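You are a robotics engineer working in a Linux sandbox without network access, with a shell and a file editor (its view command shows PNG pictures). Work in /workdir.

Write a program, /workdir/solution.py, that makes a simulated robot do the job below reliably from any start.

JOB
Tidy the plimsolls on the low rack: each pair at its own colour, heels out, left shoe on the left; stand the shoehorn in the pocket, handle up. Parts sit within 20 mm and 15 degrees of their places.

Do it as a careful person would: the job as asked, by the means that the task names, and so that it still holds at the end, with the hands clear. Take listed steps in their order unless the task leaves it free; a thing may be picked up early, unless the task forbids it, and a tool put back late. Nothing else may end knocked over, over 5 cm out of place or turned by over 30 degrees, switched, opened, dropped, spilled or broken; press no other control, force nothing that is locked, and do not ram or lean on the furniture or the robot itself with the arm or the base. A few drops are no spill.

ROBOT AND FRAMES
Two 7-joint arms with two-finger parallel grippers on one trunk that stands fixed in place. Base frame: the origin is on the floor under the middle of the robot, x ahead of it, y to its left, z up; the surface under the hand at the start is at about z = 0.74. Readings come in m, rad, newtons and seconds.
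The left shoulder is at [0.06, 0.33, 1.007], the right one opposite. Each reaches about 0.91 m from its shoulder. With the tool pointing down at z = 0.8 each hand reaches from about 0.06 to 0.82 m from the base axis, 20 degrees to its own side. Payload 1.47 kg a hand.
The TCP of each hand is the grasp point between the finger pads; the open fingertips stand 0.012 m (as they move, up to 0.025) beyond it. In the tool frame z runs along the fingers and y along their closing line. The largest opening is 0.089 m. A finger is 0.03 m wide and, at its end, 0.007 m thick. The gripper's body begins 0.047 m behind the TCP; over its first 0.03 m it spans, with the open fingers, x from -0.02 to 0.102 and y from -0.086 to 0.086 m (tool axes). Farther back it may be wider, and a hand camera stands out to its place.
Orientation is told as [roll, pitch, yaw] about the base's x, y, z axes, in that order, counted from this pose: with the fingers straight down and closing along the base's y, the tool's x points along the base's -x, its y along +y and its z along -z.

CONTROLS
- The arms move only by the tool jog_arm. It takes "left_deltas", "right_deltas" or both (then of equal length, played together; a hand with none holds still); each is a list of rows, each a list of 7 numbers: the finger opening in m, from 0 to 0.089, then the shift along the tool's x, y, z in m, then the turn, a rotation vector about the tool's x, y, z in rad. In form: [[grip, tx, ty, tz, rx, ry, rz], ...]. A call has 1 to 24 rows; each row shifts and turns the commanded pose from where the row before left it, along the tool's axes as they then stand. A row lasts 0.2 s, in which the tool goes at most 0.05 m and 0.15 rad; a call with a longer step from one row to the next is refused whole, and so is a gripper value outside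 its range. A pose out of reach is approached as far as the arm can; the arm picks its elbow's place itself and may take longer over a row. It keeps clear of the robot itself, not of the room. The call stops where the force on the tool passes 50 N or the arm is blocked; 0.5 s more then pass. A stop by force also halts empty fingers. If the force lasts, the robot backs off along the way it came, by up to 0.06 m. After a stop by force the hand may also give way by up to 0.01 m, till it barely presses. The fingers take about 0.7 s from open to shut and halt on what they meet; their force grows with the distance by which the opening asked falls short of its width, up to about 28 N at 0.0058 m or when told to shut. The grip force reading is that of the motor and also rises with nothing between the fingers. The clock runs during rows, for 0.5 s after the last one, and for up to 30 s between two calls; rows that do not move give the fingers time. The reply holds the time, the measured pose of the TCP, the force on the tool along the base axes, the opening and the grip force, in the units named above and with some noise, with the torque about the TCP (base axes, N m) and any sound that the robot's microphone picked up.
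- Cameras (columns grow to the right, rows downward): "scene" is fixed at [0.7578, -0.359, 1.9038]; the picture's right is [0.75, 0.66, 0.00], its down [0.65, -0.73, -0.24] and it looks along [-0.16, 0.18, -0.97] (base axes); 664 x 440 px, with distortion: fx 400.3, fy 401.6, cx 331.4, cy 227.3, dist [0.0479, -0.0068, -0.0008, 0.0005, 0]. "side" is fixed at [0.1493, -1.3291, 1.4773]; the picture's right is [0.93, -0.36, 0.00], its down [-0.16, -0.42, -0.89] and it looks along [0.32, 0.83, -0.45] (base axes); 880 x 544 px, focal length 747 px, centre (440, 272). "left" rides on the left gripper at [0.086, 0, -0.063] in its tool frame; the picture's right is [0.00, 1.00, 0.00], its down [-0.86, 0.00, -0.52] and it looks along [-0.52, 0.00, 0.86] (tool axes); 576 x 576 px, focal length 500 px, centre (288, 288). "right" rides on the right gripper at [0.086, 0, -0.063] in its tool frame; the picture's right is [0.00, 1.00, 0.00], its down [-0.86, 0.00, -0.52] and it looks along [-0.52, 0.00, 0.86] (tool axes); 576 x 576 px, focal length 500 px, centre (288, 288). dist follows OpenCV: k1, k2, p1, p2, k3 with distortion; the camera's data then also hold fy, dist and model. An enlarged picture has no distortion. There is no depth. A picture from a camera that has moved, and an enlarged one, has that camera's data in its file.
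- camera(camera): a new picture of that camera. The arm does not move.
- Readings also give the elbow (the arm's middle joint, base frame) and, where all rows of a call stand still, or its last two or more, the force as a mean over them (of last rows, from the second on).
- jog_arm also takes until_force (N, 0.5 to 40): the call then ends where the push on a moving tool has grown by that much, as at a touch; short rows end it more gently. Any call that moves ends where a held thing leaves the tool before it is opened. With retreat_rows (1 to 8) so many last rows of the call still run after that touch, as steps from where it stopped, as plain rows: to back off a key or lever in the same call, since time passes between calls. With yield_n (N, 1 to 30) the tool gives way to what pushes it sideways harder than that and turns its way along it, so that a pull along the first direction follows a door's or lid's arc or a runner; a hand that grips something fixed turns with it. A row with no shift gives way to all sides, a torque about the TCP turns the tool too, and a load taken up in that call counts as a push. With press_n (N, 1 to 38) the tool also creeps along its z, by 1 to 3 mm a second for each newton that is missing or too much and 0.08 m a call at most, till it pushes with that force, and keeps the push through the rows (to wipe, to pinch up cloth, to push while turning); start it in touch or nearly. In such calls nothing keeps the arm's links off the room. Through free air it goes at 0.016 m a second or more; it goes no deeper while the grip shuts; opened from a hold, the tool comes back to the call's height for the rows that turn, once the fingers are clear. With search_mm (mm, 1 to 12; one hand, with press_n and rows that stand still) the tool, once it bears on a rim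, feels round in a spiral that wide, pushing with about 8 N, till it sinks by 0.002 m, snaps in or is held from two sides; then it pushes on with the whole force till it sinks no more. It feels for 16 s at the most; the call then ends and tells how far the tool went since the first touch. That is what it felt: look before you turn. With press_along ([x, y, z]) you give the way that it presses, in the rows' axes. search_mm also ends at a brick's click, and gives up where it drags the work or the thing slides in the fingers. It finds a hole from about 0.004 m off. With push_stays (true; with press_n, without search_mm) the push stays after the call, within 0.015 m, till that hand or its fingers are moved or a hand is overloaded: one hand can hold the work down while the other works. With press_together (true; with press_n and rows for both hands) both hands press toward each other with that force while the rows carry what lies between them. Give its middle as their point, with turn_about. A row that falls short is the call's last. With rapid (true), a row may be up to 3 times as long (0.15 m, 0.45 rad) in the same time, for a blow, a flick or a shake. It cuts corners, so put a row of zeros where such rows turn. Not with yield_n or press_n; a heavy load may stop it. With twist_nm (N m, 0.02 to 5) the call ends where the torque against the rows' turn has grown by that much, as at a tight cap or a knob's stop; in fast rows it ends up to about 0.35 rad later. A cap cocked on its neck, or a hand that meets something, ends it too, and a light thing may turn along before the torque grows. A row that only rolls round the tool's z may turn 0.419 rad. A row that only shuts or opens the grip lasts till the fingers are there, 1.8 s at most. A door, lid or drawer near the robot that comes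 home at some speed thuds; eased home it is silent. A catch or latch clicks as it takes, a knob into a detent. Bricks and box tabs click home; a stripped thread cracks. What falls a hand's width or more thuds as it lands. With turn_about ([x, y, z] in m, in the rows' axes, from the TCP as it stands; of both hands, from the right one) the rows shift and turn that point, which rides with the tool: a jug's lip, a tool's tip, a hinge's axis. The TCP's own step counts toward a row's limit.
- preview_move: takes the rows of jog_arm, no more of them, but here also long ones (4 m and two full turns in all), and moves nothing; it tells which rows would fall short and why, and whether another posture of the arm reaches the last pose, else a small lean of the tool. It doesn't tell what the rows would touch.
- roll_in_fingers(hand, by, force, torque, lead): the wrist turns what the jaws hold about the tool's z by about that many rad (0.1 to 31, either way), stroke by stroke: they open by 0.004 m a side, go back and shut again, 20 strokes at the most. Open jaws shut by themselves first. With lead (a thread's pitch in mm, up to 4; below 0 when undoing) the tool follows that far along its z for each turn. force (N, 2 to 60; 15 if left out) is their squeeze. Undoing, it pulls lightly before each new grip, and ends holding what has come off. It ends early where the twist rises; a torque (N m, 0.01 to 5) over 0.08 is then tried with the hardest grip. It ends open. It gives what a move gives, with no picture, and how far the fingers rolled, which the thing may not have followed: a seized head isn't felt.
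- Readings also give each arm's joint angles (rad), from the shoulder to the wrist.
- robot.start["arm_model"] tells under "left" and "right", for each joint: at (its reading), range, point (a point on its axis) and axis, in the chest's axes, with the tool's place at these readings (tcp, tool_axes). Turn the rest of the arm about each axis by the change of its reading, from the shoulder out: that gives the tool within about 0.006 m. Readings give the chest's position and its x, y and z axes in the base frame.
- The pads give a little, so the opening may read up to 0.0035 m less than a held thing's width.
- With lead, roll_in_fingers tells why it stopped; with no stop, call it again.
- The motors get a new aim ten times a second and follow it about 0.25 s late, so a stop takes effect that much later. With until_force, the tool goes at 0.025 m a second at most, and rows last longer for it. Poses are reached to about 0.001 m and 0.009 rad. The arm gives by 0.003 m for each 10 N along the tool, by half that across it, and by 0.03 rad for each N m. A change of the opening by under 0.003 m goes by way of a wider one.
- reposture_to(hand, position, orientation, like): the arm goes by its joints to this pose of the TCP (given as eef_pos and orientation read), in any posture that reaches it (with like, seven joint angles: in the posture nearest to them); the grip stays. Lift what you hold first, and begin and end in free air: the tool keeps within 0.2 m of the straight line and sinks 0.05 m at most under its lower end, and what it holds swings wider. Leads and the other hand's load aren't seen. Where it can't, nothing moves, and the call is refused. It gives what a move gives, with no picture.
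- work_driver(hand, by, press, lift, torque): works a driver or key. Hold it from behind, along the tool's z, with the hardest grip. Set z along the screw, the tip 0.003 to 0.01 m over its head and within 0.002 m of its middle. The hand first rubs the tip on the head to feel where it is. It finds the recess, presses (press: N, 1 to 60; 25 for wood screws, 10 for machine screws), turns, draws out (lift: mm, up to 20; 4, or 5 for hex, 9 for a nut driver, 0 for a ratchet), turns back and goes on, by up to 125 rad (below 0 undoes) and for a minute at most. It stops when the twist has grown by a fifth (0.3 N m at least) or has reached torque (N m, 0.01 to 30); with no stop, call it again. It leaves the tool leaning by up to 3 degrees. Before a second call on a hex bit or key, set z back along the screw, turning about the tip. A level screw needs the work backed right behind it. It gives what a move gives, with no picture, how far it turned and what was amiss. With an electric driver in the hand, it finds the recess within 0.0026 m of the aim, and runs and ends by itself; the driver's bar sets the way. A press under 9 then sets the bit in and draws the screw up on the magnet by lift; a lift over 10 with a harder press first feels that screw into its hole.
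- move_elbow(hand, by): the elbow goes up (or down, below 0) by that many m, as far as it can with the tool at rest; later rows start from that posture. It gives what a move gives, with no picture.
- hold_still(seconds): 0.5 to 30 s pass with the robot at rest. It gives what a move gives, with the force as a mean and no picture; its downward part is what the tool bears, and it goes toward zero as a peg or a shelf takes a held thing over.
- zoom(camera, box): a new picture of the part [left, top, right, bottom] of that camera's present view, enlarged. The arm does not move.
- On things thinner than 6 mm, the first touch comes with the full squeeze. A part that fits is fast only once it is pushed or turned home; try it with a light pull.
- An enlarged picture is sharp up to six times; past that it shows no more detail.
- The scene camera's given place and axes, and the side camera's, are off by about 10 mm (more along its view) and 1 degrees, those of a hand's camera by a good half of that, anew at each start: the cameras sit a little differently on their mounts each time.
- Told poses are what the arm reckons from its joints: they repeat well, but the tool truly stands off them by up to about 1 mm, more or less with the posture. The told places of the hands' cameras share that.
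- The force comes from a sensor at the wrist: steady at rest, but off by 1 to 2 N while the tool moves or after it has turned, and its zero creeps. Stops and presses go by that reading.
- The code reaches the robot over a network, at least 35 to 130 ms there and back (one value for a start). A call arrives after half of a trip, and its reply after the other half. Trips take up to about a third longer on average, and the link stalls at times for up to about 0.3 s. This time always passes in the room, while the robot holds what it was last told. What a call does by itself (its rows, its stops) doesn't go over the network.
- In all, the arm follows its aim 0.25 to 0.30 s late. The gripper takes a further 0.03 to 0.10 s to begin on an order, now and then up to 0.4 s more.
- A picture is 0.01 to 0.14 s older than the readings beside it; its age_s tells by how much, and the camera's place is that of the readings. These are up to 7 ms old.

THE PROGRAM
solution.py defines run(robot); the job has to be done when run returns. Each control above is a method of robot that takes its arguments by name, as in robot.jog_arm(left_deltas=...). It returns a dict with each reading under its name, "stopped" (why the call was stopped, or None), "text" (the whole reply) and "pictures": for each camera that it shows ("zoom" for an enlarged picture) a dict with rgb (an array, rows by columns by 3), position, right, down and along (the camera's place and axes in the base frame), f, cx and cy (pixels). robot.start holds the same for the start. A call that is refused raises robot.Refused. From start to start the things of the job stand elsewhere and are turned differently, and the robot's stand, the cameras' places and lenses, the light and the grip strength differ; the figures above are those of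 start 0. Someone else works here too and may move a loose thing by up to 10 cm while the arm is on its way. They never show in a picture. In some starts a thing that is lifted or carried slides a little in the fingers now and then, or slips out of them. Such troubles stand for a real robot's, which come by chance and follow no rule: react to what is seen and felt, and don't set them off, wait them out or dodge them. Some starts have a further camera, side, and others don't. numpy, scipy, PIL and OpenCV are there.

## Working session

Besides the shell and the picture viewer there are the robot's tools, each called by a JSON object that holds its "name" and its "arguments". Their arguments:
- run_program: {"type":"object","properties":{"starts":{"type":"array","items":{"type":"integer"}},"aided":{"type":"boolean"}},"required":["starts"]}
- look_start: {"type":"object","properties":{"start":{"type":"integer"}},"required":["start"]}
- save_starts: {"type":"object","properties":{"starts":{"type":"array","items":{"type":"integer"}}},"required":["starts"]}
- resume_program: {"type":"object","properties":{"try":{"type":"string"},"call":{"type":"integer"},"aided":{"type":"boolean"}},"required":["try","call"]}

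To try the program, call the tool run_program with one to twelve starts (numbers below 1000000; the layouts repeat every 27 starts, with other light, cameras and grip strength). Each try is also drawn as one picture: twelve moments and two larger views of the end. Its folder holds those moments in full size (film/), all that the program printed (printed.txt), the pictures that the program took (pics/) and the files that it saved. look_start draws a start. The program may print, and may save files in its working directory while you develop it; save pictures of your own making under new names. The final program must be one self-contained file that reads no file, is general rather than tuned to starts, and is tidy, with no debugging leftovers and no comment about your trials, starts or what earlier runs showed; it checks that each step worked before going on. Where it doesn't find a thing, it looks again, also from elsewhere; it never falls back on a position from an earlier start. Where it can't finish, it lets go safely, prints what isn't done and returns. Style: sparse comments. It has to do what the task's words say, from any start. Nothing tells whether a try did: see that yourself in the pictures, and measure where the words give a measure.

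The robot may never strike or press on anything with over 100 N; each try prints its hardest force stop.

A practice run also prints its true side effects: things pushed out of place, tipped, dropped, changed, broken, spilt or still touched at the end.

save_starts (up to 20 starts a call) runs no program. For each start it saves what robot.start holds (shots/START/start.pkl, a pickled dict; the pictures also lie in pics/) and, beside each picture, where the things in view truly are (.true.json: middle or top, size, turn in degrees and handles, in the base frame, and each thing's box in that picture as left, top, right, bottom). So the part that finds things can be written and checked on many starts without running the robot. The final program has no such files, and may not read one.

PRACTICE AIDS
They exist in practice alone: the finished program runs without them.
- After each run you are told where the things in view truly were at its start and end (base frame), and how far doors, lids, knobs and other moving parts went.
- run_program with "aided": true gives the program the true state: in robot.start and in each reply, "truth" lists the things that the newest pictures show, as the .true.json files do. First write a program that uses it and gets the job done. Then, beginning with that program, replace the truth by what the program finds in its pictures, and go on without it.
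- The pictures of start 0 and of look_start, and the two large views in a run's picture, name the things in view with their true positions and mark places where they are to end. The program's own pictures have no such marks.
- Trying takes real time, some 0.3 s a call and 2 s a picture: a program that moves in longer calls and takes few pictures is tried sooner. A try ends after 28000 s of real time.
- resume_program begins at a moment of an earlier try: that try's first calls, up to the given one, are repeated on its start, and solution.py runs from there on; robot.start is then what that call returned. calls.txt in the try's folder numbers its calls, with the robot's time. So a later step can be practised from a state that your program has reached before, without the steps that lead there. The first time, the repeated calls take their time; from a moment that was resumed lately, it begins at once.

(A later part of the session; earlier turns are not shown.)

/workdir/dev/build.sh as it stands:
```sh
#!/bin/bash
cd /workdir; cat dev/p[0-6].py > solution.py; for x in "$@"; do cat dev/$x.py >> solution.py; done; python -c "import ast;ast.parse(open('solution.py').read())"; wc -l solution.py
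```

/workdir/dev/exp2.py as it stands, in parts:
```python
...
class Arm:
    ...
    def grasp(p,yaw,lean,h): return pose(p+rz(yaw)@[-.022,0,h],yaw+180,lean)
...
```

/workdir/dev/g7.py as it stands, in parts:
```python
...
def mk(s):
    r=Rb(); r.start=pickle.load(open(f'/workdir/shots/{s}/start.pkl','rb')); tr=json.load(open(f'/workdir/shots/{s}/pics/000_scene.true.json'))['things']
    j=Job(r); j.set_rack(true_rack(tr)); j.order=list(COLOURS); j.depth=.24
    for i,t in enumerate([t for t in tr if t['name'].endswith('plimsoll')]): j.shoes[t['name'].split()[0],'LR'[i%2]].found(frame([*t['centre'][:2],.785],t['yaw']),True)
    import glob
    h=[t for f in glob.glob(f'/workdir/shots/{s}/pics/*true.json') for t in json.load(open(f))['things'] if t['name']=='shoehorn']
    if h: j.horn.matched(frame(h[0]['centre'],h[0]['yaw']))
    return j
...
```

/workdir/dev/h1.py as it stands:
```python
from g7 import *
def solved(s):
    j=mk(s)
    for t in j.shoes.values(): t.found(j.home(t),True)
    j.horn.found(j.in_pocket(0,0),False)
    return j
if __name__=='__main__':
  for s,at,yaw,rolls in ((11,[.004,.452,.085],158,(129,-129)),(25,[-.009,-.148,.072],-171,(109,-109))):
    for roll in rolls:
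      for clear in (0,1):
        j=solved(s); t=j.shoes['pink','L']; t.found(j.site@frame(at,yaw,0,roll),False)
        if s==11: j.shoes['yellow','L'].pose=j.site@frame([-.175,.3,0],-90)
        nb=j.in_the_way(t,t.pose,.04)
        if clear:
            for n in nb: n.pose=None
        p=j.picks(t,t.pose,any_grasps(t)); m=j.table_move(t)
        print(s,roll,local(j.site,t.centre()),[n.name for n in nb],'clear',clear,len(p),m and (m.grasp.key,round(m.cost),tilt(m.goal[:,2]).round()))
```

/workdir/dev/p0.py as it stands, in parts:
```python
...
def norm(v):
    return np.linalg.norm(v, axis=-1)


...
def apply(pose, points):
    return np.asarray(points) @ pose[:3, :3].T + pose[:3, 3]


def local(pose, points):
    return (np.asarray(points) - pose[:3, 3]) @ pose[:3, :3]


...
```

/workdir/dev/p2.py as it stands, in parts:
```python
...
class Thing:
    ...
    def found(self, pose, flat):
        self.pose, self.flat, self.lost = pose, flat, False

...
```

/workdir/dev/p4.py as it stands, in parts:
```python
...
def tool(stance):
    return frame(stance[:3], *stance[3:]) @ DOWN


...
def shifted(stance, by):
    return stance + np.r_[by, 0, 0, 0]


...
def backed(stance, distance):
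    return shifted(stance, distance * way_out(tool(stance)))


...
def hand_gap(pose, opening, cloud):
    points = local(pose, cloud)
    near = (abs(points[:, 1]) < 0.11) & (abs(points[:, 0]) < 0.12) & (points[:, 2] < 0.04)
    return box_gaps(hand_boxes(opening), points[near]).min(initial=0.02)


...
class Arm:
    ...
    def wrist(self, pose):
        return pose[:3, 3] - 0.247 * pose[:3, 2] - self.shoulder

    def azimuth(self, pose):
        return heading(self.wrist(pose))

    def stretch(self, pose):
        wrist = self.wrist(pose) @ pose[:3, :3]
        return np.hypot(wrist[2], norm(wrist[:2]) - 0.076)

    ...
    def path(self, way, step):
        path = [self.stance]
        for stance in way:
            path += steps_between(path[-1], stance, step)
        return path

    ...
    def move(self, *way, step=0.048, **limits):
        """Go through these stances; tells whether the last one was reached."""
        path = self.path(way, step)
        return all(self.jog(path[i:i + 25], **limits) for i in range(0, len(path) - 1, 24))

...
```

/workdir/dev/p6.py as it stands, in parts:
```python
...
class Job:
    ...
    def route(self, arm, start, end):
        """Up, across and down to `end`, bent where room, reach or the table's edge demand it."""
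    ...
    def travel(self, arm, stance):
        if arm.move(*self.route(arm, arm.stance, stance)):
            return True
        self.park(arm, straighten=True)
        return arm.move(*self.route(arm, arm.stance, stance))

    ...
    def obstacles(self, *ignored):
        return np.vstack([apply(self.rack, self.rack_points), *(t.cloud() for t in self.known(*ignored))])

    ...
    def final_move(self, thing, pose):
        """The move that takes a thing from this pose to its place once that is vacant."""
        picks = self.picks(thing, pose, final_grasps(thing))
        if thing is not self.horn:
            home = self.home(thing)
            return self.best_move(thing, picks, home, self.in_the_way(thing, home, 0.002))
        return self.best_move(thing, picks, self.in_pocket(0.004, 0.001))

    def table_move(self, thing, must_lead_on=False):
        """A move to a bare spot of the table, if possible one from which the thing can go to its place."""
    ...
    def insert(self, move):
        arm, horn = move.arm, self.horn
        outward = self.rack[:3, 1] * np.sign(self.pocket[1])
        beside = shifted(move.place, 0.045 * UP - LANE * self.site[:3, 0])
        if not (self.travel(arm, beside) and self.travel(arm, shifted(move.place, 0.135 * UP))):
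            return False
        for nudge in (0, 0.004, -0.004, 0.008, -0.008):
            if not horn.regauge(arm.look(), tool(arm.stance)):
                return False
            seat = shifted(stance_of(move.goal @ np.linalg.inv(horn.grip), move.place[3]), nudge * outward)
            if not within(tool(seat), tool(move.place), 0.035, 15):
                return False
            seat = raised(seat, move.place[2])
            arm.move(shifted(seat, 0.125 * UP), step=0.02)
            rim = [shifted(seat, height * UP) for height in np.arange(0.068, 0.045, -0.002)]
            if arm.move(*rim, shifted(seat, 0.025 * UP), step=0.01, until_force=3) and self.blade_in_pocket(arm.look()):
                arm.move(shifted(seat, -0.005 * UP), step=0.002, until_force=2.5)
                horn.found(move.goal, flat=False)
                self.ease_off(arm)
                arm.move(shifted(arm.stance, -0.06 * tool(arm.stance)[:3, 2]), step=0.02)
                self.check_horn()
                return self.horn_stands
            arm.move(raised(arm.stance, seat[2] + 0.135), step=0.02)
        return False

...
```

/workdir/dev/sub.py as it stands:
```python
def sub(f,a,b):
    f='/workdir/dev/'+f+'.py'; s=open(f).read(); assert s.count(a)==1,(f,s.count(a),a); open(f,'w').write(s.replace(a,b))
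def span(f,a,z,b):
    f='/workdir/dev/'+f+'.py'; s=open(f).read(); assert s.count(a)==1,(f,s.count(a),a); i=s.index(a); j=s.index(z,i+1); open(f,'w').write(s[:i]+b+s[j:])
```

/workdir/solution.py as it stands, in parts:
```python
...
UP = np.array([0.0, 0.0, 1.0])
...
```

```bash
cd /workdir && cat > /tmp/e.py <<'EOF'
import sys; sys.path.insert(0,'dev')
from sub import *
sub('p6','''        if not (self.travel(arm, beside) and self.travel(arm, shifted(move.place, 0.135 * UP))):
''','''        arm.move(*self.route(arm, arm.stance, beside))
        if not self.travel(arm, shifted(move.place, 0.135 * UP)):
''')
EOF
python /tmp/e.py; cat > dev/k1.py <<'EOF'
from h1 import *
def show(j,m,ends):
    a=m.arm; h=j.horn; h.grip=np.linalg.inv(m.grasp.settled); a.held=h; a.opening=0; s=backed(m.pick,.06); t0=time.time(); P=[s]
    for e in ends: P+=j.route(a,P[-1],e)
    dt=time.time()-t0; a.stance=s; Q=a.path(P[1:],.048); n=len(Q); Q=a.path(P[1:],.005); cl=j.obstacles(h); tr=KDTree(cl)
    C=np.array([local(j.site,apply(tool(q)@h.grip,h.middle)) for q in P])
    print('   rows',n,'%.1fs'%dt,'wrist>=%.2f'%min(norm(a.wrist(tool(q))[:2]) for q in Q),'str<=%.2f'%max(a.stretch(tool(q)) for q in Q),'wound<=%.0f'%max(abs(q[3]-a.azimuth(tool(q))-180) for q in Q),
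      'gap %.3f %.3f'%(min(hand_gap(tool(q),.02,cl) for q in Q),min(tr.query(apply(tool(q)@h.grip,h.points))[0].min() for q in Q)),'x>=%.3f'%C[:,0].min(),'z',' '.join('%d'%round(z*100) for z in C[::2,2]))
    a.held=None
for s in map(int,sys.argv[1:]):
    P=mk(s).horn.pose
    if P is None: continue
    j=solved(s); h=j.horn; h.found(P,True); print(s,end='')
    for n in range(4):
        m=j.final_move(h,h.pose)
        if m: show(j,m,[shifted(m.place,.045*UP-LANE*j.site[:3,0]),shifted(m.place,.135*UP)]); break
        m=j.table_move(h); show(j,m,[shifted(m.place,.065*UP)]); h.pose=m.goal
EOF
cd dev; (python k1.py $(seq 0 12) > /tmp/a.txt &  python k1.py $(seq 13 26) > /tmp/b.txt; wait); cat /tmp/a.txt /tmp/b.txt
```

```text
0   rows 6 0.1s wrist>=0.34 str<=0.29 wound<=126 gap 0.020 0.059 x>=-0.193 z 7 6 6
   rows 22 0.2s wrist>=0.36 str<=0.50 wound<=133 gap 0.020 0.031 x>=-0.175 z 7 11 12 13 14 14 14 19 24 25 25
1   rows 22 0.2s wrist>=0.41 str<=0.55 wound<=110 gap 0.020 0.031 x>=-0.203 z 7 11 12 13 14 14 14 19 24 25 25
2   rows 23 0.2s wrist>=0.30 str<=0.48 wound<=121 gap 0.020 0.031 x>=-0.241 z 7 11 12 13 14 14 14 19 24 25 25
3   rows 22 0.2s wrist>=0.39 str<=0.57 wound<=98 gap 0.020 0.031 x>=-0.183 z 7 11 12 13 14 14 14 19 24 25 25
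4   rows 22 0.2s wrist>=0.34 str<=0.51 wound<=102 gap 0.020 0.031 x>=-0.175 z 7 11 12 13 14 14 14 19 24 25 25
5   rows 22 0.2s wrist>=0.32 str<=0.48 wound<=134 gap 0.020 0.031 x>=-0.197 z 7 11 12 13 14 14 14 19 24 25 25
6   rows 5 0.1s wrist>=0.34 str<=0.30 wound<=67 gap 0.018 0.040 x>=-0.175 z 7 6 7
   rows 22 0.2s wrist>=0.30 str<=0.45 wound<=115 gap 0.020 0.031 x>=-0.175 z 7 11 12 13 14 14 14 19 24 25 25
7   rows 22 0.2s wrist>=0.32 str<=0.47 wound<=105 gap 0.020 0.031 x>=-0.175 z 7 11 12 13 14 14 14 19 24 25 25
8   rows 22 0.2s wrist>=0.31 str<=0.47 wound<=112 gap 0.020 0.031 x>=-0.195 z 7 11 12 13 14 14 14 19 24 25 25
9   rows 5 0.0s wrist>=0.44 str<=0.38 wound<=87 gap 0.020 0.051 x>=-0.175 z 7 6 7
   rows 22 0.2s wrist>=0.42 str<=0.56 wound<=100 gap 0.020 0.031 x>=-0.175 z 7 11 12 13 14 14 14 19 24 25 25
10   rows 22 0.3s wrist>=0.46 str<=0.62 wound<=113 gap 0.020 0.031 x>=-0.193 z 7 11 12 13 14 14 14 19 24 25 25
11   rows 23 0.2s wrist>=0.29 str<=0.54 wound<=85 gap 0.020 0.031 x>=-0.175 z 7 11 12 13 14 14 14 15 22 24 25 24
12   rows 5 0.0s wrist>=0.35 str<=0.29 wound<=95 gap 0.020 0.059 x>=-0.175 z 7 6 7
   rows 22 0.2s wrist>=0.39 str<=0.55 wound<=118 gap 0.020 0.031 x>=-0.175 z 7 11 12 13 14 14 14 19 24 25 25
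13   rows 22 0.2s wrist>=0.29 str<=0.50 wound<=81 gap 0.020 0.031 x>=-0.175 z 7 11 12 13 14 14 14 19 24 25 25
14   rows 22 0.2s wrist>=0.29 str<=0.48 wound<=99 gap 0.020 0.031 x>=-0.197 z 7 11 12 13 14 14 14 19 24 25 25
15   rows 22 0.3s wrist>=0.34 str<=0.49 wound<=119 gap 0.020 0.031 x>=-0.210 z 7 11 12 13 14 14 14 19 24 25 25
16   rows 22 0.3s wrist>=0.27 str<=0.43 wound<=123 gap 0.015 0.031 x>=-0.190 z 7 11 12 13 14 14 14 19 24 25 25
17   rows 22 0.2s wrist>=0.31 str<=0.53 wound<=99 gap 0.020 0.031 x>=-0.213 z 7 11 12 13 14 14 14 19 24 25 25
18   rows 5 0.1s wrist>=0.37 str<=0.34 wound<=74 gap 0.017 0.042 x>=-0.175 z 7 7 7
   rows 22 0.3s wrist>=0.36 str<=0.52 wound<=107 gap 0.020 0.031 x>=-0.175 z 7 11 12 13 14 14 14 19 24 25 25
19   rows 22 0.4s wrist>=0.40 str<=0.59 wound<=100 gap 0.020 0.031 x>=-0.201 z 7 11 12 13 14 14 14 19 24 25 25
20   rows 22 0.3s wrist>=0.33 str<=0.52 wound<=84 gap 0.020 0.031 x>=-0.199 z 7 11 12 13 14 14 14 19 24 25 25
21   rows 5 0.1s wrist>=0.32 str<=0.29 wound<=92 gap 0.017 0.040 x>=-0.175 z 7 6 7
   rows 22 0.2s wrist>=0.32 str<=0.47 wound<=125 gap 0.020 0.031 x>=-0.175 z 7 11 12 13 14 14 14 19 24 25 25
22   rows 22 0.2s wrist>=0.45 str<=0.59 wound<=102 gap 0.014 0.031 x>=-0.175 z 7 11 12 13 14 14 14 19 24 25 25
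23   rows 22 0.2s wrist>=0.37 str<=0.56 wound<=88 gap 0.020 0.031 x>=-0.175 z 7 11 12 13 14 14 14 19 24 25 25
24   rows 5 0.1s wrist>=0.41 str<=0.36 wound<=83 gap 0.020 0.055 x>=-0.175 z 7 6 7
   rows 22 0.2s wrist>=0.39 str<=0.56 wound<=101 gap 0.020 0.031 x>=-0.175 z 7 11 12 13 14 14 14 19 24 25 25
25   rows 27 0.1s wrist>=0.34 str<=0.38 wound<=122 gap 0.020 0.037 x>=-0.204 z 7 17 17 17 17 17 17 17 17 17 17 15
   rows 30 0.2s wrist>=0.38 str<=0.53 wound<=79 gap 0.020 0.031 x>=-0.200 z 7 12 11 12 13 14 14 14 14 15 25 25 25 24
26   rows 15 0.1s wrist>=0.25 str<=0.39 wound<=81 gap 0.018 0.052 x>=-0.201 z 7 7 7 7 7 7 7 8
   rows 41 0.1s wrist>=0.31 str<=0.56 wound<=146 gap 0.020 0.031 x>=-0.200 z 7 18 20 22 22 24 24 24 24 24 24 14 14 14 25 25 25 25
```

```bash
cd /workdir/dev; (timeout 560 python h3.py 1 30 > /tmp/a.txt &  timeout 560 python h3.py 2 30 > /tmp/b.txt; wait); cat /tmp/a.txt /tmp/b.txt | grep -c OK;  cat /tmp/a.txt /tmp/b.txt | grep BAD; cd ..; dev/build.sh dbg x2
```

```text
59
6 [-0.01 -0.46] -21 180 BAD n1 2
1586 solution.py
```

{"name": "run_program", "arguments": {"starts": [2,16,22,10,25,80,6,11], "aided": true}}

```text
start 2: the program ran to its end; ended at 122 s after 71 calls; force stops 0; side effects: none; picture: runs/023_start2/film.png
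truly, at the start (base frame, m): low plimsoll rack middle [0.557, -0.046, 0.806], turned -88.0 degrees; yellow plimsoll middle [0.547, 0.09, 0.819], turned 3.0 degrees; yellow plimsoll middle [0.561, -0.425, 0.819], turned -179.0 degrees; blue plimsoll middle [0.538, 0.184, 0.819], turned -179.0 degrees; blue plimsoll middle [0.538, 0.262, 0.819], turned 180.0 degrees; pink plimsoll middle [0.53, 0.436, 0.819], turned -176.0 degrees; pink plimsoll middle [0.553, -0.159, 0.819], turned 0.0 degrees; green plimsoll middle [0.562, -0.503, 0.819], turned -176.0 degrees; green plimsoll middle [0.539, 0.356, 0.819], turned 4.0 degrees; orange plimsoll middle [0.557, -0.331, 0.819], turned -178.0 degrees; orange plimsoll middle [0.556, -0.253, 0.819], turned 180.0 degrees; white plimsoll middle [0.55, -0.079, 0.818], turned -179.0 degrees; white plimsoll middle [0.55, 0.013, 0.819], turned 0.0 degrees; shoehorn middle [0.315, -0.253, 0.747], turned -91.0 degrees; trail shoe middle [0.84, 0.118, 1.017], turned -1.0 degrees; trail shoe middle [0.838, 0.231, 1.017], turned 1.0 degrees
truly, at the end (base frame, m): low plimsoll rack middle [0.557, -0.046, 0.806], turned -88.0 degrees; yellow plimsoll middle [0.547, 0.09, 0.819], turned 3.0 degrees; yellow plimsoll middle [0.561, -0.425, 0.819], turned -179.0 degrees; blue plimsoll middle [0.538, 0.184, 0.819], turned -179.0 degrees; blue plimsoll middle [0.538, 0.262, 0.819], turned 180.0 degrees; pink plimsoll middle [0.53, 0.436, 0.819], turned -176.0 degrees; pink plimsoll middle [0.553, -0.159, 0.819], turned 0.0 degrees; green plimsoll middle [0.562, -0.503, 0.819], turned -176.0 degrees; green plimsoll middle [0.539, 0.356, 0.819], turned 4.0 degrees; orange plimsoll middle [0.557, -0.331, 0.819], turned -178.0 degrees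; orange plimsoll middle [0.556, -0.253, 0.819], turned 180.0 degrees; white plimsoll middle [0.55, -0.079, 0.818], turned -179.0 degrees; white plimsoll middle [0.55, 0.013, 0.819], turned 0.0 degrees; shoehorn middle [0.566, -0.579, 0.839], turned -95.0 degrees
{'straighten': 3, 'moves': 1} real 118 events 0

start 16: the program ran to its end; ended at 122 s after 70 calls; force stops 0; side effects: none; picture: runs/023_start16/film.png
truly, at the start (base frame, m): low plimsoll rack middle [0.523, -0.077, 0.806], turned -93.0 degrees; yellow plimsoll middle [0.525, 0.06, 0.819], turned -2.0 degrees; yellow plimsoll middle [0.495, -0.455, 0.819], turned 176.0 degrees; blue plimsoll middle [0.524, 0.155, 0.819], turned 176.0 degrees; blue plimsoll middle [0.531, 0.232, 0.819], turned 175.0 degrees; pink plimsoll middle [0.537, 0.406, 0.819], turned 179.0 degrees; pink plimsoll middle [0.51, -0.189, 0.819], turned -4.0 degrees; green plimsoll middle [0.49, -0.533, 0.819], turned 179.0 degrees; green plimsoll middle [0.54, 0.326, 0.819], turned -1.0 degrees; orange plimsoll middle [0.499, -0.361, 0.819], turned 177.0 degrees; orange plimsoll middle [0.505, -0.283, 0.819], turned 175.0 degrees; white plimsoll middle [0.514, -0.109, 0.818], turned 176.0 degrees; white plimsoll middle [0.521, -0.017, 0.819], turned -5.0 degrees; shoehorn middle [0.318, -0.221, 0.747], turned -79.0 degrees; trail shoe middle [0.864, -0.186, 1.016], turned 180.0 degrees
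truly, at the end (base frame, m): low plimsoll rack middle [0.523, -0.077, 0.806], turned -93.0 degrees; yellow plimsoll middle [0.525, 0.06, 0.819], turned -2.0 degrees; yellow plimsoll middle [0.495, -0.455, 0.819], turned 176.0 degrees; blue plimsoll middle [0.524, 0.155, 0.819], turned 176.0 degrees; blue plimsoll middle [0.531, 0.232, 0.819], turned 175.0 degrees; pink plimsoll middle [0.537, 0.406, 0.819], turned 179.0 degrees; pink plimsoll middle [0.51, -0.189, 0.819], turned -4.0 degrees; green plimsoll middle [0.49, -0.533, 0.819], turned 179.0 degrees; green plimsoll middle [0.54, 0.326, 0.819], turned -1.0 degrees; orange plimsoll middle [0.499, -0.361, 0.819], turned 177.0 degrees; orange plimsoll middle [0.505, -0.283, 0.819], turned 175.0 degrees; white plimsoll middle [0.514, -0.109, 0.818], turned 176.0 degrees; white plimsoll middle [0.521, -0.017, 0.819], turned -5.0 degrees; shoehorn middle [0.489, -0.608, 0.839], turned -95.0 degrees; scrubbing brush middle [0.386, -0.929, 0.782], turned -10.0 degrees
{'straighten': 1, 'moves': 1} real 119 events 0

start 22: the program ran to its end; ended at 144 s after 80 calls; force stops 0; side effects: none; picture: runs/023_start22/film.png
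truly, at the start (base frame, m): low plimsoll rack middle [0.681, 0.129, 0.806], turned -90.0 degrees; yellow plimsoll middle [0.675, 0.266, 0.819], turned 2.0 degrees; yellow plimsoll middle [0.676, -0.25, 0.819], turned 179.0 degrees; blue plimsoll middle [0.668, 0.36, 0.819], turned 180.0 degrees; blue plimsoll middle [0.671, 0.438, 0.819], turned 178.0 degrees; pink plimsoll middle [0.667, 0.612, 0.819], turned -177.0 degrees; pink plimsoll middle [0.675, 0.016, 0.819], turned -1.0 degrees; green plimsoll middle [0.676, -0.328, 0.819], turned -177.0 degrees; green plimsoll middle [0.674, 0.532, 0.819], turned 2.0 degrees; orange plimsoll middle [0.674, -0.156, 0.819], turned -180.0 degrees; orange plimsoll middle [0.676, -0.078, 0.819], turned 178.0 degrees; white plimsoll middle [0.674, 0.096, 0.818], turned 179.0 degrees; white plimsoll middle [0.676, 0.188, 0.819], turned -2.0 degrees; shoehorn middle [0.506, -0.148, 0.747], turned -82.0 degrees
truly, at the end (base frame, m): low plimsoll rack middle [0.681, 0.129, 0.806], turned -90.0 degrees; yellow plimsoll middle [0.675, 0.266, 0.819], turned 2.0 degrees; yellow plimsoll middle [0.676, -0.25, 0.819], turned 179.0 degrees; blue plimsoll middle [0.668, 0.36, 0.819], turned 180.0 degrees; blue plimsoll middle [0.671, 0.438, 0.819], turned 178.0 degrees; pink plimsoll middle [0.667, 0.612, 0.819], turned -177.0 degrees; pink plimsoll middle [0.675, 0.016, 0.819], turned -1.0 degrees; green plimsoll middle [0.676, -0.328, 0.819], turned -177.0 degrees; green plimsoll middle [0.674, 0.532, 0.819], turned 2.0 degrees; orange plimsoll middle [0.674, -0.156, 0.819], turned -180.0 degrees; orange plimsoll middle [0.676, -0.078, 0.819], turned 178.0 degrees; white plimsoll middle [0.674, 0.096, 0.818], turned 179.0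 degrees; white plimsoll middle [0.676, 0.188, 0.819], turned -2.0 degrees; shoehorn middle [0.678, -0.404, 0.839], turned -91.0 degrees
{'straighten': 2, 'moves': 1} real 143 events 0

start 10: the program ran to its end; ended at 179 s after 102 calls; force stops 0; side effects: none; picture: runs/023_start10/film.png
truly, at the start (base frame, m): low plimsoll rack middle [0.676, 0.206, 0.806], turned -88.0 degrees; yellow plimsoll middle [0.666, 0.342, 0.819], turned 4.0 degrees; yellow plimsoll middle [0.683, -0.174, 0.819], turned -179.0 degrees; blue plimsoll middle [0.656, 0.436, 0.819], turned -178.0 degrees; blue plimsoll middle [0.656, 0.514, 0.819], turned 180.0 degrees; pink plimsoll middle [0.646, 0.688, 0.819], turned -175.0 degrees; pink plimsoll middle [0.674, 0.092, 0.819], turned 1.0 degrees; green plimsoll middle [0.686, -0.251, 0.819], turned -175.0 degrees; green plimsoll middle [0.656, 0.608, 0.819], turned 4.0 degrees; orange plimsoll middle [0.679, -0.079, 0.819], turned -178.0 degrees; orange plimsoll middle [0.678, -0.002, 0.819], turned -180.0 degrees; white plimsoll middle [0.67, 0.172, 0.818], turned -179.0 degrees; white plimsoll middle [0.669, 0.264, 0.819], turned 0.0 degrees; shoehorn middle [0.492, -0.205, 0.747], turned -80.0 degrees
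truly, at the end (base frame, m): low plimsoll rack middle [0.676, 0.206, 0.806], turned -88.0 degrees; yellow plimsoll middle [0.666, 0.342, 0.819], turned 4.0 degrees; yellow plimsoll middle [0.683, -0.174, 0.819], turned -179.0 degrees; blue plimsoll middle [0.656, 0.436, 0.819], turned -178.0 degrees; blue plimsoll middle [0.656, 0.514, 0.819], turned 180.0 degrees; pink plimsoll middle [0.646, 0.688, 0.819], turned -175.0 degrees; pink plimsoll middle [0.674, 0.092, 0.819], turned 1.0 degrees; green plimsoll middle [0.686, -0.251, 0.819], turned -175.0 degrees; green plimsoll middle [0.656, 0.608, 0.819], turned 4.0 degrees; orange plimsoll middle [0.679, -0.079, 0.819], turned -178.0 degrees; orange plimsoll middle [0.678, -0.002, 0.819], turned -180.0 degrees; white plimsoll middle [0.67, 0.172, 0.818], turned -179.0 degrees; white plimsoll middle [0.669, 0.264, 0.819], turned 0.0 degrees; shoehorn middle [0.686, -0.333, 0.84], turned -107.0 degrees
{'straighten': 3, 'moves': 2} real 183 events 1

start 25: the program ran to its end; ended at 223 s after 122 calls; force stops 0; side effects: none; picture: runs/023_start25/film.png
truly, at the start (base frame, m): low plimsoll rack middle [0.594, -0.126, 0.806], turned 90.0 degrees; yellow plimsoll middle [0.599, -0.263, 0.819], turned -179.0 degrees; yellow plimsoll middle [0.603, 0.253, 0.819], turned -1.0 degrees; blue plimsoll middle [0.605, -0.357, 0.819], turned -1.0 degrees; blue plimsoll middle [0.602, -0.435, 0.819], turned -2.0 degrees; pink plimsoll middle [0.604, -0.609, 0.819], turned 2.0 degrees; pink plimsoll middle [0.601, -0.013, 0.819], turned 178.0 degrees; green plimsoll middle [0.604, 0.331, 0.819], turned 2.0 degrees; green plimsoll middle [0.598, -0.529, 0.819], turned -178.0 degrees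; orange plimsoll middle [0.604, 0.159, 0.819], turned 0.0 degrees; orange plimsoll middle [0.601, 0.081, 0.819], turned -2.0 degrees; white plimsoll middle [0.602, -0.093, 0.818], turned -1.0 degrees; white plimsoll middle [0.599, -0.185, 0.819], turned 178.0 degrees; shoehorn middle [0.397, -0.277, 0.747], turned -97.0 degrees
truly, at the end (base frame, m): low plimsoll rack middle [0.594, -0.126, 0.806], turned 90.0 degrees; yellow plimsoll middle [0.599, -0.263, 0.819], turned -179.0 degrees; yellow plimsoll middle [0.603, 0.253, 0.819], turned -1.0 degrees; blue plimsoll middle [0.605, -0.357, 0.819], turned -1.0 degrees; blue plimsoll middle [0.602, -0.435, 0.819], turned -2.0 degrees; pink plimsoll middle [0.604, -0.609, 0.819], turned 2.0 degrees; pink plimsoll middle [0.601, -0.013, 0.819], turned 178.0 degrees; green plimsoll middle [0.604, 0.331, 0.819], turned 2.0 degrees; green plimsoll middle [0.598, -0.529, 0.819], turned -178.0 degrees; orange plimsoll middle [0.604, 0.159, 0.819], turned 0.0 degrees; orange plimsoll middle [0.601, 0.081, 0.819], turned -2.0 degrees; white plimsoll middle [0.602, -0.093, 0.818], turned -1.0 degrees; white plimsoll middle [0.599, -0.185, 0.819], turned 178.0 degrees; shoehorn middle [0.606, 0.407, 0.839], turned 98.0 degrees; trail shoe middle [0.938, 0.181, 1.017], turned 1.0 degrees
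{'straighten': 2, 'moves': 2} real 210 events 0

start 80: the program ran to its end; ended at 169 s after 95 calls; force stops 0; side effects: none; picture: runs/023_start80/film.png
truly, at the start (base frame, m): low plimsoll rack middle [0.59, 0.167, 0.806], turned 89.0 degrees; yellow plimsoll middle [0.593, 0.03, 0.819], turned -179.0 degrees; yellow plimsoll middle [0.605, 0.546, 0.819], turned -2.0 degrees; blue plimsoll middle [0.598, -0.065, 0.819], turned -2.0 degrees; blue plimsoll middle [0.594, -0.142, 0.819], turned -3.0 degrees; pink plimsoll middle [0.593, -0.316, 0.819], turned 1.0 degrees; pink plimsoll middle [0.599, 0.28, 0.819], turned 178.0 degrees; green plimsoll middle [0.607, 0.623, 0.819], turned 1.0 degrees; green plimsoll middle [0.588, -0.236, 0.819], turned -179.0 degrees; orange plimsoll middle [0.604, 0.451, 0.819], turned -1.0 degrees; orange plimsoll middle [0.601, 0.374, 0.819], turned -3.0 degrees; white plimsoll middle [0.598, 0.2, 0.818], turned -2.0 degrees; white plimsoll middle [0.594, 0.108, 0.819], turned 177.0 degrees; shoehorn middle [0.438, -0.278, 0.747], turned -92.0 degrees
truly, at the end (base frame, m): low plimsoll rack middle [0.59, 0.167, 0.806], turned 89.0 degrees; yellow plimsoll middle [0.593, 0.03, 0.819], turned -179.0 degrees; yellow plimsoll middle [0.605, 0.546, 0.819], turned -2.0 degrees; blue plimsoll middle [0.598, -0.065, 0.819], turned -2.0 degrees; blue plimsoll middle [0.594, -0.142, 0.819], turned -3.0 degrees; pink plimsoll middle [0.593, -0.316, 0.819], turned 1.0 degrees; pink plimsoll middle [0.599, 0.28, 0.819], turned 178.0 degrees; green plimsoll middle [0.607, 0.623, 0.819], turned 1.0 degrees; green plimsoll middle [0.588, -0.236, 0.819], turned -179.0 degrees; orange plimsoll middle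 [0.604, 0.451, 0.819], turned -1.0 degrees; orange plimsoll middle [0.601, 0.374, 0.819], turned -3.0 degrees; white plimsoll middle [0.598, 0.2, 0.818], turned -2.0 degrees; white plimsoll middle [0.594, 0.108, 0.819], turned 177.0 degrees; shoehorn middle [0.608, 0.701, 0.839], turned 77.0 degrees
{'moves': 2} real 160 events 1

start 6: the program ran to its end; ended at 166 s after 92 calls; force stops 0; side effects: none; picture: runs/023_start6/film.png
truly, at the start (base frame, m): low plimsoll rack middle [0.536, 0.056, 0.806], turned -90.0 degrees; yellow plimsoll middle [0.53, 0.193, 0.819], turned 2.0 degrees; yellow plimsoll middle [0.53, -0.323, 0.819], turned 179.0 degrees; blue plimsoll middle [0.524, 0.287, 0.819], turned 180.0 degrees; blue plimsoll middle [0.526, 0.365, 0.819], turned 178.0 degrees; pink plimsoll middle [0.523, 0.539, 0.819], turned -177.0 degrees; pink plimsoll middle [0.53, -0.057, 0.819], turned -1.0 degrees; green plimsoll middle [0.53, -0.401, 0.819], turned -177.0 degrees; green plimsoll middle [0.53, 0.459, 0.819], turned 2.0 degrees; orange plimsoll middle [0.529, -0.229, 0.819], turned -180.0 degrees; orange plimsoll middle [0.53, -0.151, 0.819], turned 178.0 degrees; white plimsoll middle [0.529, 0.023, 0.818], turned 179.0 degrees; white plimsoll middle [0.531, 0.115, 0.819], turned -2.0 degrees; shoehorn middle [0.371, -0.181, 0.747], turned -75.0 degrees
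truly, at the end (base frame, m): low plimsoll rack middle [0.536, 0.056, 0.806], turned -90.0 degrees; yellow plimsoll middle [0.53, 0.193, 0.819], turned 2.0 degrees; yellow plimsoll middle [0.53, -0.323, 0.819], turned 179.0 degrees; blue plimsoll middle [0.524, 0.287, 0.819], turned 180.0 degrees; blue plimsoll middle [0.526, 0.365, 0.819], turned 178.0 degrees; pink plimsoll middle [0.523, 0.539, 0.819], turned -177.0 degrees; pink plimsoll middle [0.53, -0.057, 0.819], turned -1.0 degrees; green plimsoll middle [0.53, -0.401, 0.819], turned -177.0 degrees; green plimsoll middle [0.53, 0.459, 0.819], turned 2.0 degrees; orange plimsoll middle [0.529, -0.229, 0.819], turned -180.0 degrees; orange plimsoll middle [0.53, -0.151, 0.819], turned 178.0 degrees; white plimsoll middle [0.529, 0.023, 0.818], turned 179.0 degrees; white plimsoll middle [0.531, 0.115, 0.819], turned -2.0 degrees; shoehorn middle [0.534, -0.477, 0.839], turned -99.0 degrees
{'straighten': 2, 'moves': 2} real 155 events 0

start 11: the program ran to its end; ended at 141 s after 78 calls; force stops 0; side effects: none; picture: runs/023_start11/film.png
truly, at the start (base frame, m): low plimsoll rack middle [0.624, 0.139, 0.806], turned -91.0 degrees; yellow plimsoll middle [0.621, 0.276, 0.819], turned 1.0 degrees; yellow plimsoll middle [0.612, -0.24, 0.819], turned 178.0 degrees; blue plimsoll middle [0.616, 0.37, 0.819], turned 179.0 degrees; blue plimsoll middle [0.619, 0.448, 0.819], turned 177.0 degrees; pink plimsoll middle [0.618, 0.622, 0.819], turned -178.0 degrees; pink plimsoll middle [0.616, 0.026, 0.819], turned -2.0 degrees; green plimsoll middle [0.611, -0.318, 0.819], turned -178.0 degrees; green plimsoll middle [0.624, 0.542, 0.819], turned 1.0 degrees; orange plimsoll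 middle [0.612, -0.146, 0.819], turned 179.0 degrees; orange plimsoll middle [0.615, -0.068, 0.819], turned 177.0 degrees; white plimsoll middle [0.617, 0.106, 0.818], turned 178.0 degrees; white plimsoll middle [0.62, 0.198, 0.819], turned -3.0 degrees; shoehorn middle [0.442, -0.243, 0.747], turned -119.0 degrees
truly, at the end (base frame, m): low plimsoll rack middle [0.624, 0.139, 0.806], turned -91.0 degrees; yellow plimsoll middle [0.621, 0.276, 0.819], turned 1.0 degrees; yellow plimsoll middle [0.612, -0.24, 0.819], turned 178.0 degrees; blue plimsoll middle [0.616, 0.37, 0.819], turned 179.0 degrees; blue plimsoll middle [0.619, 0.448, 0.819], turned 177.0 degrees; pink plimsoll middle [0.618, 0.622, 0.819], turned -178.0 degrees; pink plimsoll middle [0.616, 0.026, 0.819], turned -2.0 degrees; green plimsoll middle [0.611, -0.318, 0.819], turned -178.0 degrees; green plimsoll middle [0.624, 0.542, 0.819], turned 1.0 degrees; orange plimsoll middle [0.612, -0.146, 0.819], turned 179.0 degrees; orange plimsoll middle [0.615, -0.068, 0.819], turned 177.0 degrees; white plimsoll middle [0.617, 0.106, 0.818], turned 178.0 degrees; white plimsoll middle [0.62, 0.198, 0.819], turned -3.0 degrees; shoehorn middle [0.61, -0.394, 0.839], turned -86.0 degrees
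{'straighten': 3, 'moves': 1} real 142 events 0
```

```bash
cd /workdir; grep -H '!!\|REL end' runs/023_*/trace.txt | cut -c1-220; sed -n '/SURVEY/,$p' runs/023_start10/trace.txt | grep -v "   jog" | cut -c1-200;
```

```text
runs/023_start10/trace.txt:  139 #80 !!   regauge True [ 0.003 -0.    -0.004] y0 t3 true [0.69, -0.33, 0.981] y-100.0 t3 d[-1. -2. -1.]
runs/023_start10/trace.txt:  179 #102 REL end x-4 y-1 tw-19 t3
runs/023_start11/trace.txt:  141 #78 REL end x-3 y4 tw5 t3
runs/023_start16/trace.txt:  122 #70 REL end x1 y3 tw-2 t1
runs/023_start2/trace.txt:  122 #71 REL end x-0 y4 tw-7 t2
runs/023_start22/trace.txt:  144 #80 REL end x-1 y4 tw-1 t3
runs/023_start25/trace.txt:  223 #122 REL end x-4 y4 tw8 t4
runs/023_start6/trace.txt:  166 #92 REL end x2 y4 tw-9 t2
runs/023_start80/trace.txt:  146 #83 !!   regauge True [ 0.008  0.    -0.003] y0 t3 true [0.607, 0.702, 0.984] y76.0 t2 d[-0.  2.  1.]
runs/023_start80/trace.txt:  169 #95 REL end x-2 y3 tw-12 t1
   58 #36 SURVEY [0.669 0.218 0.74 ] y2 t0 ['yellow', 'blue', 'pink', 'green', 'orange', 'white'] [array([  1.1,  -4.7,   8.8, -13.8,   6.6,   0.4]), array([ 0.2, -0.5, 12.3, -5.6,  4.4, -2.4])] lost 
   65 #38     repo r 0 [ 0.299 -0.5    1.06 ] [171.   0.  -0.] j [-0.6 -0.6 -0.   2.3 -0.   1.4 -0.5] w 0.0888 F [-1.4, -3.5, 0.1] 
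   68 #40   pocket [   0.5 -549.7   75. ]
   77 #46   search shoehorn [ 0.491 -0.206  0.8  ] [ 0.491 -0.206  0.745] y-80 t171 0.88
   77 #46 find shoehorn True flat [-0.194 -0.417  0.007] y-83 t2 0.0 t88 d[-1. -1.  0.]
   77 #46 MOVE shoehorn right [ 0.058  0.    48.     0.   ] cost 204 [-0.194 -0.417  0.007] y-83 t2 -> [ 0.    -0.549  0.103] y-90 t90 real 79
   84 #49   confirm shoehorn True true [0.492, -0.205, 0.747] y-80.0 t88 d[-1. -1.  0.] mid 0.87 max 0.87@84
   91 #53   confirm shoehorn True true [0.492, -0.205, 0.747] y-80.0 t88 d[-1. -1.  0.] mid 0.96 max 0.98@85
  100 #59     repo r 0 [ 0.3  -0.5   1.06] [-128.    0.    0.] j [-0.6 -0.6 -0.   2.3 -0.   1.4 -1.5] w 0.04 F [-0.8, -1.5, -1.2] 
  109 #65   search shoehorn [ 0.491 -0.206  0.8  ] [ 0.49  -0.211  0.745] y-80 t3 0.89
  109 #65 find shoehorn True flat [-0.195 -0.422  0.007] y-82 t2 6.0 t88 d[-2. -1.  0.]
  109 #65 MOVE shoehorn right [ 0.058  0.    48.     0.   ] cost 205 [-0.195 -0.422  0.007] y-82 t2 -> [ 0.    -0.549  0.103] y-90 t90 real 106
  114 #67     repo r 0 [ 0.3  -0.5   1.06] [46.  0. -0.] j [-0.7 -0.6  0.   2.3  0.   1.4  1.7] w 0.0884 F [0.0, 0.1, -0.4] 
  121 #71   confirm shoehorn True true [0.492, -0.21, 0.747] y-156.0 t88 d[-2. -1.  0.] mid 0.83 max 0.83@84
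  128 #75   confirm shoehorn True true [0.492, -0.21, 0.747] y-156.0 t88 d[-2. -1.  0.] mid 0.91 max 0.97@85
  139 #80 !!   regauge True [ 0.003 -0.    -0.004] y0 t3 true [0.69, -0.33, 0.981] y-100.0 t3 d[-1. -2. -1.]
  146 #83   blade in True
  156 #87 REL x10 y2 tw-12 t10
  165 #92 REL x9 y1 tw-15 t8
  173 #97 REL x-4 y-1 tw-19 t3
  179 #102    scores mid 0.36 max 0.87@110
  179 #102    scores mid 0.25 max 0.52@109
  179 #102   horn stands True true [0.686, -0.333, 0.84] y-107.0 t3 d[4. 2. 3.]
  179 #102 REL end x-4 y-1 tw-19 t3
```

```bash
cd /workdir; sed -n '/#49 /,/#60 /p' runs/023_start10/trace.txt | cut -c1-200; echo;  sed -n '/#75 /,/#98 /p' runs/023_start10/trace.txt | cut -c1-170; cat dev/mont.py dev/ld.py
```

```text
   84 #49   confirm shoehorn True true [0.492, -0.205, 0.747] y-80.0 t88 d[-1. -1.  0.] mid 0.87 max 0.87@84
   86 #50     jog_ r 6 [ 0.502 -0.263  0.831] [-80.  46.   0.] j [ 0.7  0.6 -1.   2.1  1.2  1.5 -2.6] w 0.04 F [-0.8, -1.8, 0.7] 
   90 #51     jog_ r 17 [ 0.5   -0.262  0.767] [-80.  46.   0.] j [ 0.6  0.7 -0.9  2.1  1.3  1.5 -2.8] w 0.04 F [0.2, 0.0, 0.6] stopped in row 17 (right hand): the force on the tool changed by as much
   91 #52     jog_ r 1 [ 0.5   -0.262  0.769] [-80.  46.   0.] j [ 0.6  0.7 -0.9  2.1  1.3  1.5 -2.7] w 0.04 F [0.1, -0.1, 0.0] 
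   91 #53   confirm shoehorn True true [0.492, -0.205, 0.747] y-80.0 t88 d[-1. -1.  0.] mid 0.96 max 0.98@85
   92 #54     jog_ r 1 [ 0.5   -0.263  0.769] [-80.  46.   0.] j [ 0.6  0.7 -0.9  2.1  1.3  1.5 -2.7] w 0.0204 F [-0.1, 0.2, 0.8] 
   93 #55     jog_ r 3 [ 0.499 -0.263  0.828] [-80.  46.   0.] j [ 0.7  0.6 -1.   2.1  1.2  1.5 -2.6] w 0.0 F [0.0, -0.2, -0.4] 
   94 #56     jog_ r 1 [ 0.5   -0.263  0.828] [-80.  46.   0.] j [ 0.7  0.6 -1.   2.1  1.2  1.5 -2.6] w 0.04 F [-0.1, -0.1, -0.1] 
   95 #57     jog_ r 1 [ 0.499 -0.263  0.859] [-80.  46.   0.] j [ 0.7  0.5 -1.   2.1  1.1  1.5 -2.6] w 0.04 F [0.3, 0.3, 0.4] 
   98 #58     jog_ r 11 [ 0.301 -0.5    1.06 ] [-103.    0.    0.] j [ 0.2 -0.8 -0.6  2.3 -0.4  1.5 -1.5] w 0.04 F [-0.3, -1.1, -0.9] 
  100 #59     repo r 0 [ 0.3  -0.5   1.06] [-128.    0.    0.] j [-0.6 -0.6 -0.   2.3 -0.   1.4 -1.5] w 0.04 F [-0.8, -1.5, -1.2] 
  102 #60     jog_ r 10 [ 0.49  -0.187  1.015] [-88.  15.   0.] j [-0.2 -0.1  0.3  2.1  0.3  1.2 -1.5] w 0.0884 F [-0.5, -0.4, -0.3] 

  128 #75   confirm shoehorn True true [0.492, -0.21, 0.747] y-156.0 t88 d[-2. -1.  0.] mid 0.91 max 0.97@85
  130 #76     jog_ r 1 [ 0.5   -0.268  0.769] [-80.  46.   0.] j [ 1.9 -1.  -2.   2.2 -0.2  0.8 -1.8] w 0.0204 F [0.2, -0.1, 0.1] 
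  131 #77     jog_ r 3 [ 0.499 -0.269  0.828] [-80.  46.   0.] j [ 1.8 -0.9 -1.9  2.2 -0.2  0.9 -1.8] w 0.0204 F [0.2, -0.1, -0.6] 
  136 #78     jog_ r 21 [ 0.515 -0.315  0.946] [-88. -42.   0.] j [ 1.4  0.2 -1.1  2.1 -0.5  1.2 -1.1] w 0.02 F [-0.1, -0.5, -1.5] 
  139 #79     jog_ r 12 [ 0.689 -0.308  1.036] [-88. -42.   0.] j [ 0.8  0.8 -0.9  1.1 -0.1  1.5 -1.6] w 0.02 F [-0.2, -0.7, -1.4] 
  139 #80 !!   regauge True [ 0.003 -0.    -0.004] y0 t3 true [0.69, -0.33, 0.981] y-100.0 t3 d[-1. -2. -1.]
  140 #81     jog_ r 1 [ 0.69  -0.31   1.026] [-88. -39.   0.] j [ 0.8  0.8 -0.9  1.1 -0.1  1.5 -1.6] w 0.02 F [-0.1, -0.5, -1.0] 
  146 #82     jog_ r 20 [ 0.689 -0.312  0.925] [-88. -39.   0.] j [ 0.8  0.9 -0.9  1.3 -0.   1.2 -1.5] w 0.02 F [0.2, -0.4, 0.2] 
  146 #83   blade in True
  150 #84     jog_ r 15 [ 0.688 -0.31   0.896] [-87. -39.  -1.] j [ 0.8  0.9 -0.9  1.3 -0.   1.2 -1.4] w 0.02 F [0.5, -1.0, 0.6] stopped in row 15 (right hand): the force
  152 #85     jog_ r 8 [ 0.689 -0.31   0.896] [-87. -39.  -1.] j [ 0.8  0.9 -0.8  1.3 -0.   1.2 -1.4] w 0.0248 F [-0.2, 0.1, -0.2] 
  156 #86     jog_ r 14 [ 0.689 -0.31   0.896] [-87. -39.  -1.] j [ 0.8  0.9 -0.8  1.3 -0.   1.2 -1.4] w 0.0599 F [-0.1, 0.3, -0.1] 
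  156 #87 REL x10 y2 tw-12 t10
  157 #88     jog_ r 1 [ 0.689 -0.31   0.896] [-87. -39.  -1.] j [ 0.8  0.9 -0.8  1.3 -0.   1.2 -1.4] w 0.02 F [-0.1, 0.1, -0.2] 
  158 #89     jog_ r 2 [ 0.687 -0.31   0.896] [-88. -39.   0.] j [ 0.8  0.9 -0.9  1.4 -0.   1.2 -1.4] w 0.02 F [2.9, -0.3, -0.1] 
  161 #90     jog_ r 8 [ 0.686 -0.31   0.895] [-87. -39.  -1.] j [ 0.8  0.9 -0.9  1.4 -0.   1.2 -1.4] w 0.0244 F [-0.3, -0.1, 0.1] 
  165 #91     jog_ r 14 [ 0.686 -0.31   0.895] [-87. -39.  -1.] j [ 0.8  0.9 -0.9  1.4 -0.   1.2 -1.4] w 0.0596 F [-0.2, 0.0, -0.3] 
  165 #92 REL x9 y1 tw-15 t8
  166 #93     jog_ r 1 [ 0.686 -0.31   0.896] [-87. -39.  -0.] j [ 0.8  0.9 -0.9  1.4 -0.   1.2 -1.4] w 0.02 F [0.6, -0.1, 0.5] 
  167 #94     jog_ r 2 [ 0.684 -0.31   0.896] [-88. -39.   0.] j [ 0.8  0.9 -0.9  1.4 -0.1  1.2 -1.4] w 0.02 F [3.9, -0.4, -0.4] 
  169 #95     jog_ r 8 [ 0.683 -0.31   0.896] [-88. -39.  -0.] j [ 0.8  0.9 -0.9  1.4 -0.1  1.2 -1.4] w 0.0248 F [0.5, 0.0, 0.4] 
  173 #96     jog_ r 14 [ 0.683 -0.31   0.896] [-88. -39.  -0.] j [ 0.8  0.9 -0.9  1.4 -0.1  1.2 -1.4] w 0.0596 F [-0.1, 0.2, -0.1] 
  173 #97 REL x-4 y-1 tw-19 t3
  175 #98     jog_ r 3 [ 0.682 -0.273  0.943] [-88. -39.  -0.] j [ 0.8  0.9 -0.8  1.2 -0.1  1.3 -1.4] w 0.0596 F [0.0, 0.0, -0.3] 
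import sys
from PIL import Image, ImageDraw
out,cols,w=sys.argv[1],int(sys.argv[2]),int(sys.argv[3]); fs=sys.argv[4:]
ims=[Image.open(f).convert('RGB') for f in fs]
ims=[i.resize((w,int(i.height*w/i.width)),Image.LANCZOS) for i in ims]
h=max(i.height for i in ims)
W=Image.new('RGB',(w*cols,h*((len(ims)+cols-1)//cols)))
for k,i in enumerate(ims):
    ImageDraw.Draw(i).text((3,3),fs[k].split('/')[-1],fill=(255,255,0))
    W.paste(i,(w*(k%cols),h*(k//cols)))
W.save(out)
import pickle,cv2,numpy as np
def load(run):
    st,log=pickle.load(open(f'/workdir/runs/{run}/log.pkl','rb'))
    out=[]
    for e in log:
        if len(e)==3:
            c,tag,r=e
            if r['pictures']: out.append((c,tag,r['pictures'][c] if c in r['pictures'] else list(r['pictures'].values())[0],r.get('truth'),None,None))
        else:
            p=dict(e[2]); p['rgb']=cv2.imdecode(p['rgb'],1); out.append((e[0],e[1],p,*e[3:]))
    return st,out
def mont(ims,cols,w,out='/workdir/pics/a.png',names=None):
    ims=[cv2.resize(i,(w,int(w*i.shape[0]/i.shape[1])),interpolation=cv2.INTER_AREA if w<i.shape[1] else cv2.INTER_CUBIC) for i in ims]
    ims=[np.dstack([i]*3) if i.ndim==2 else i for i in ims]
    h=max(i.shape[0] for i in ims); W=np.zeros((h*((len(ims)+cols-1)//cols),w*cols,3),np.uint8)
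    for k,i in enumerate(ims):
        i=np.ascontiguousarray(i.astype(np.uint8)); cv2.putText(i,str(names[k] if names else k),(3,14),0,.45,(255,255,0))
        W[h*(k//cols):h*(k//cols)+i.shape[0],w*(k%cols):w*(k%cols)+w]=i
    cv2.imwrite(out,W[...,::-1])
```

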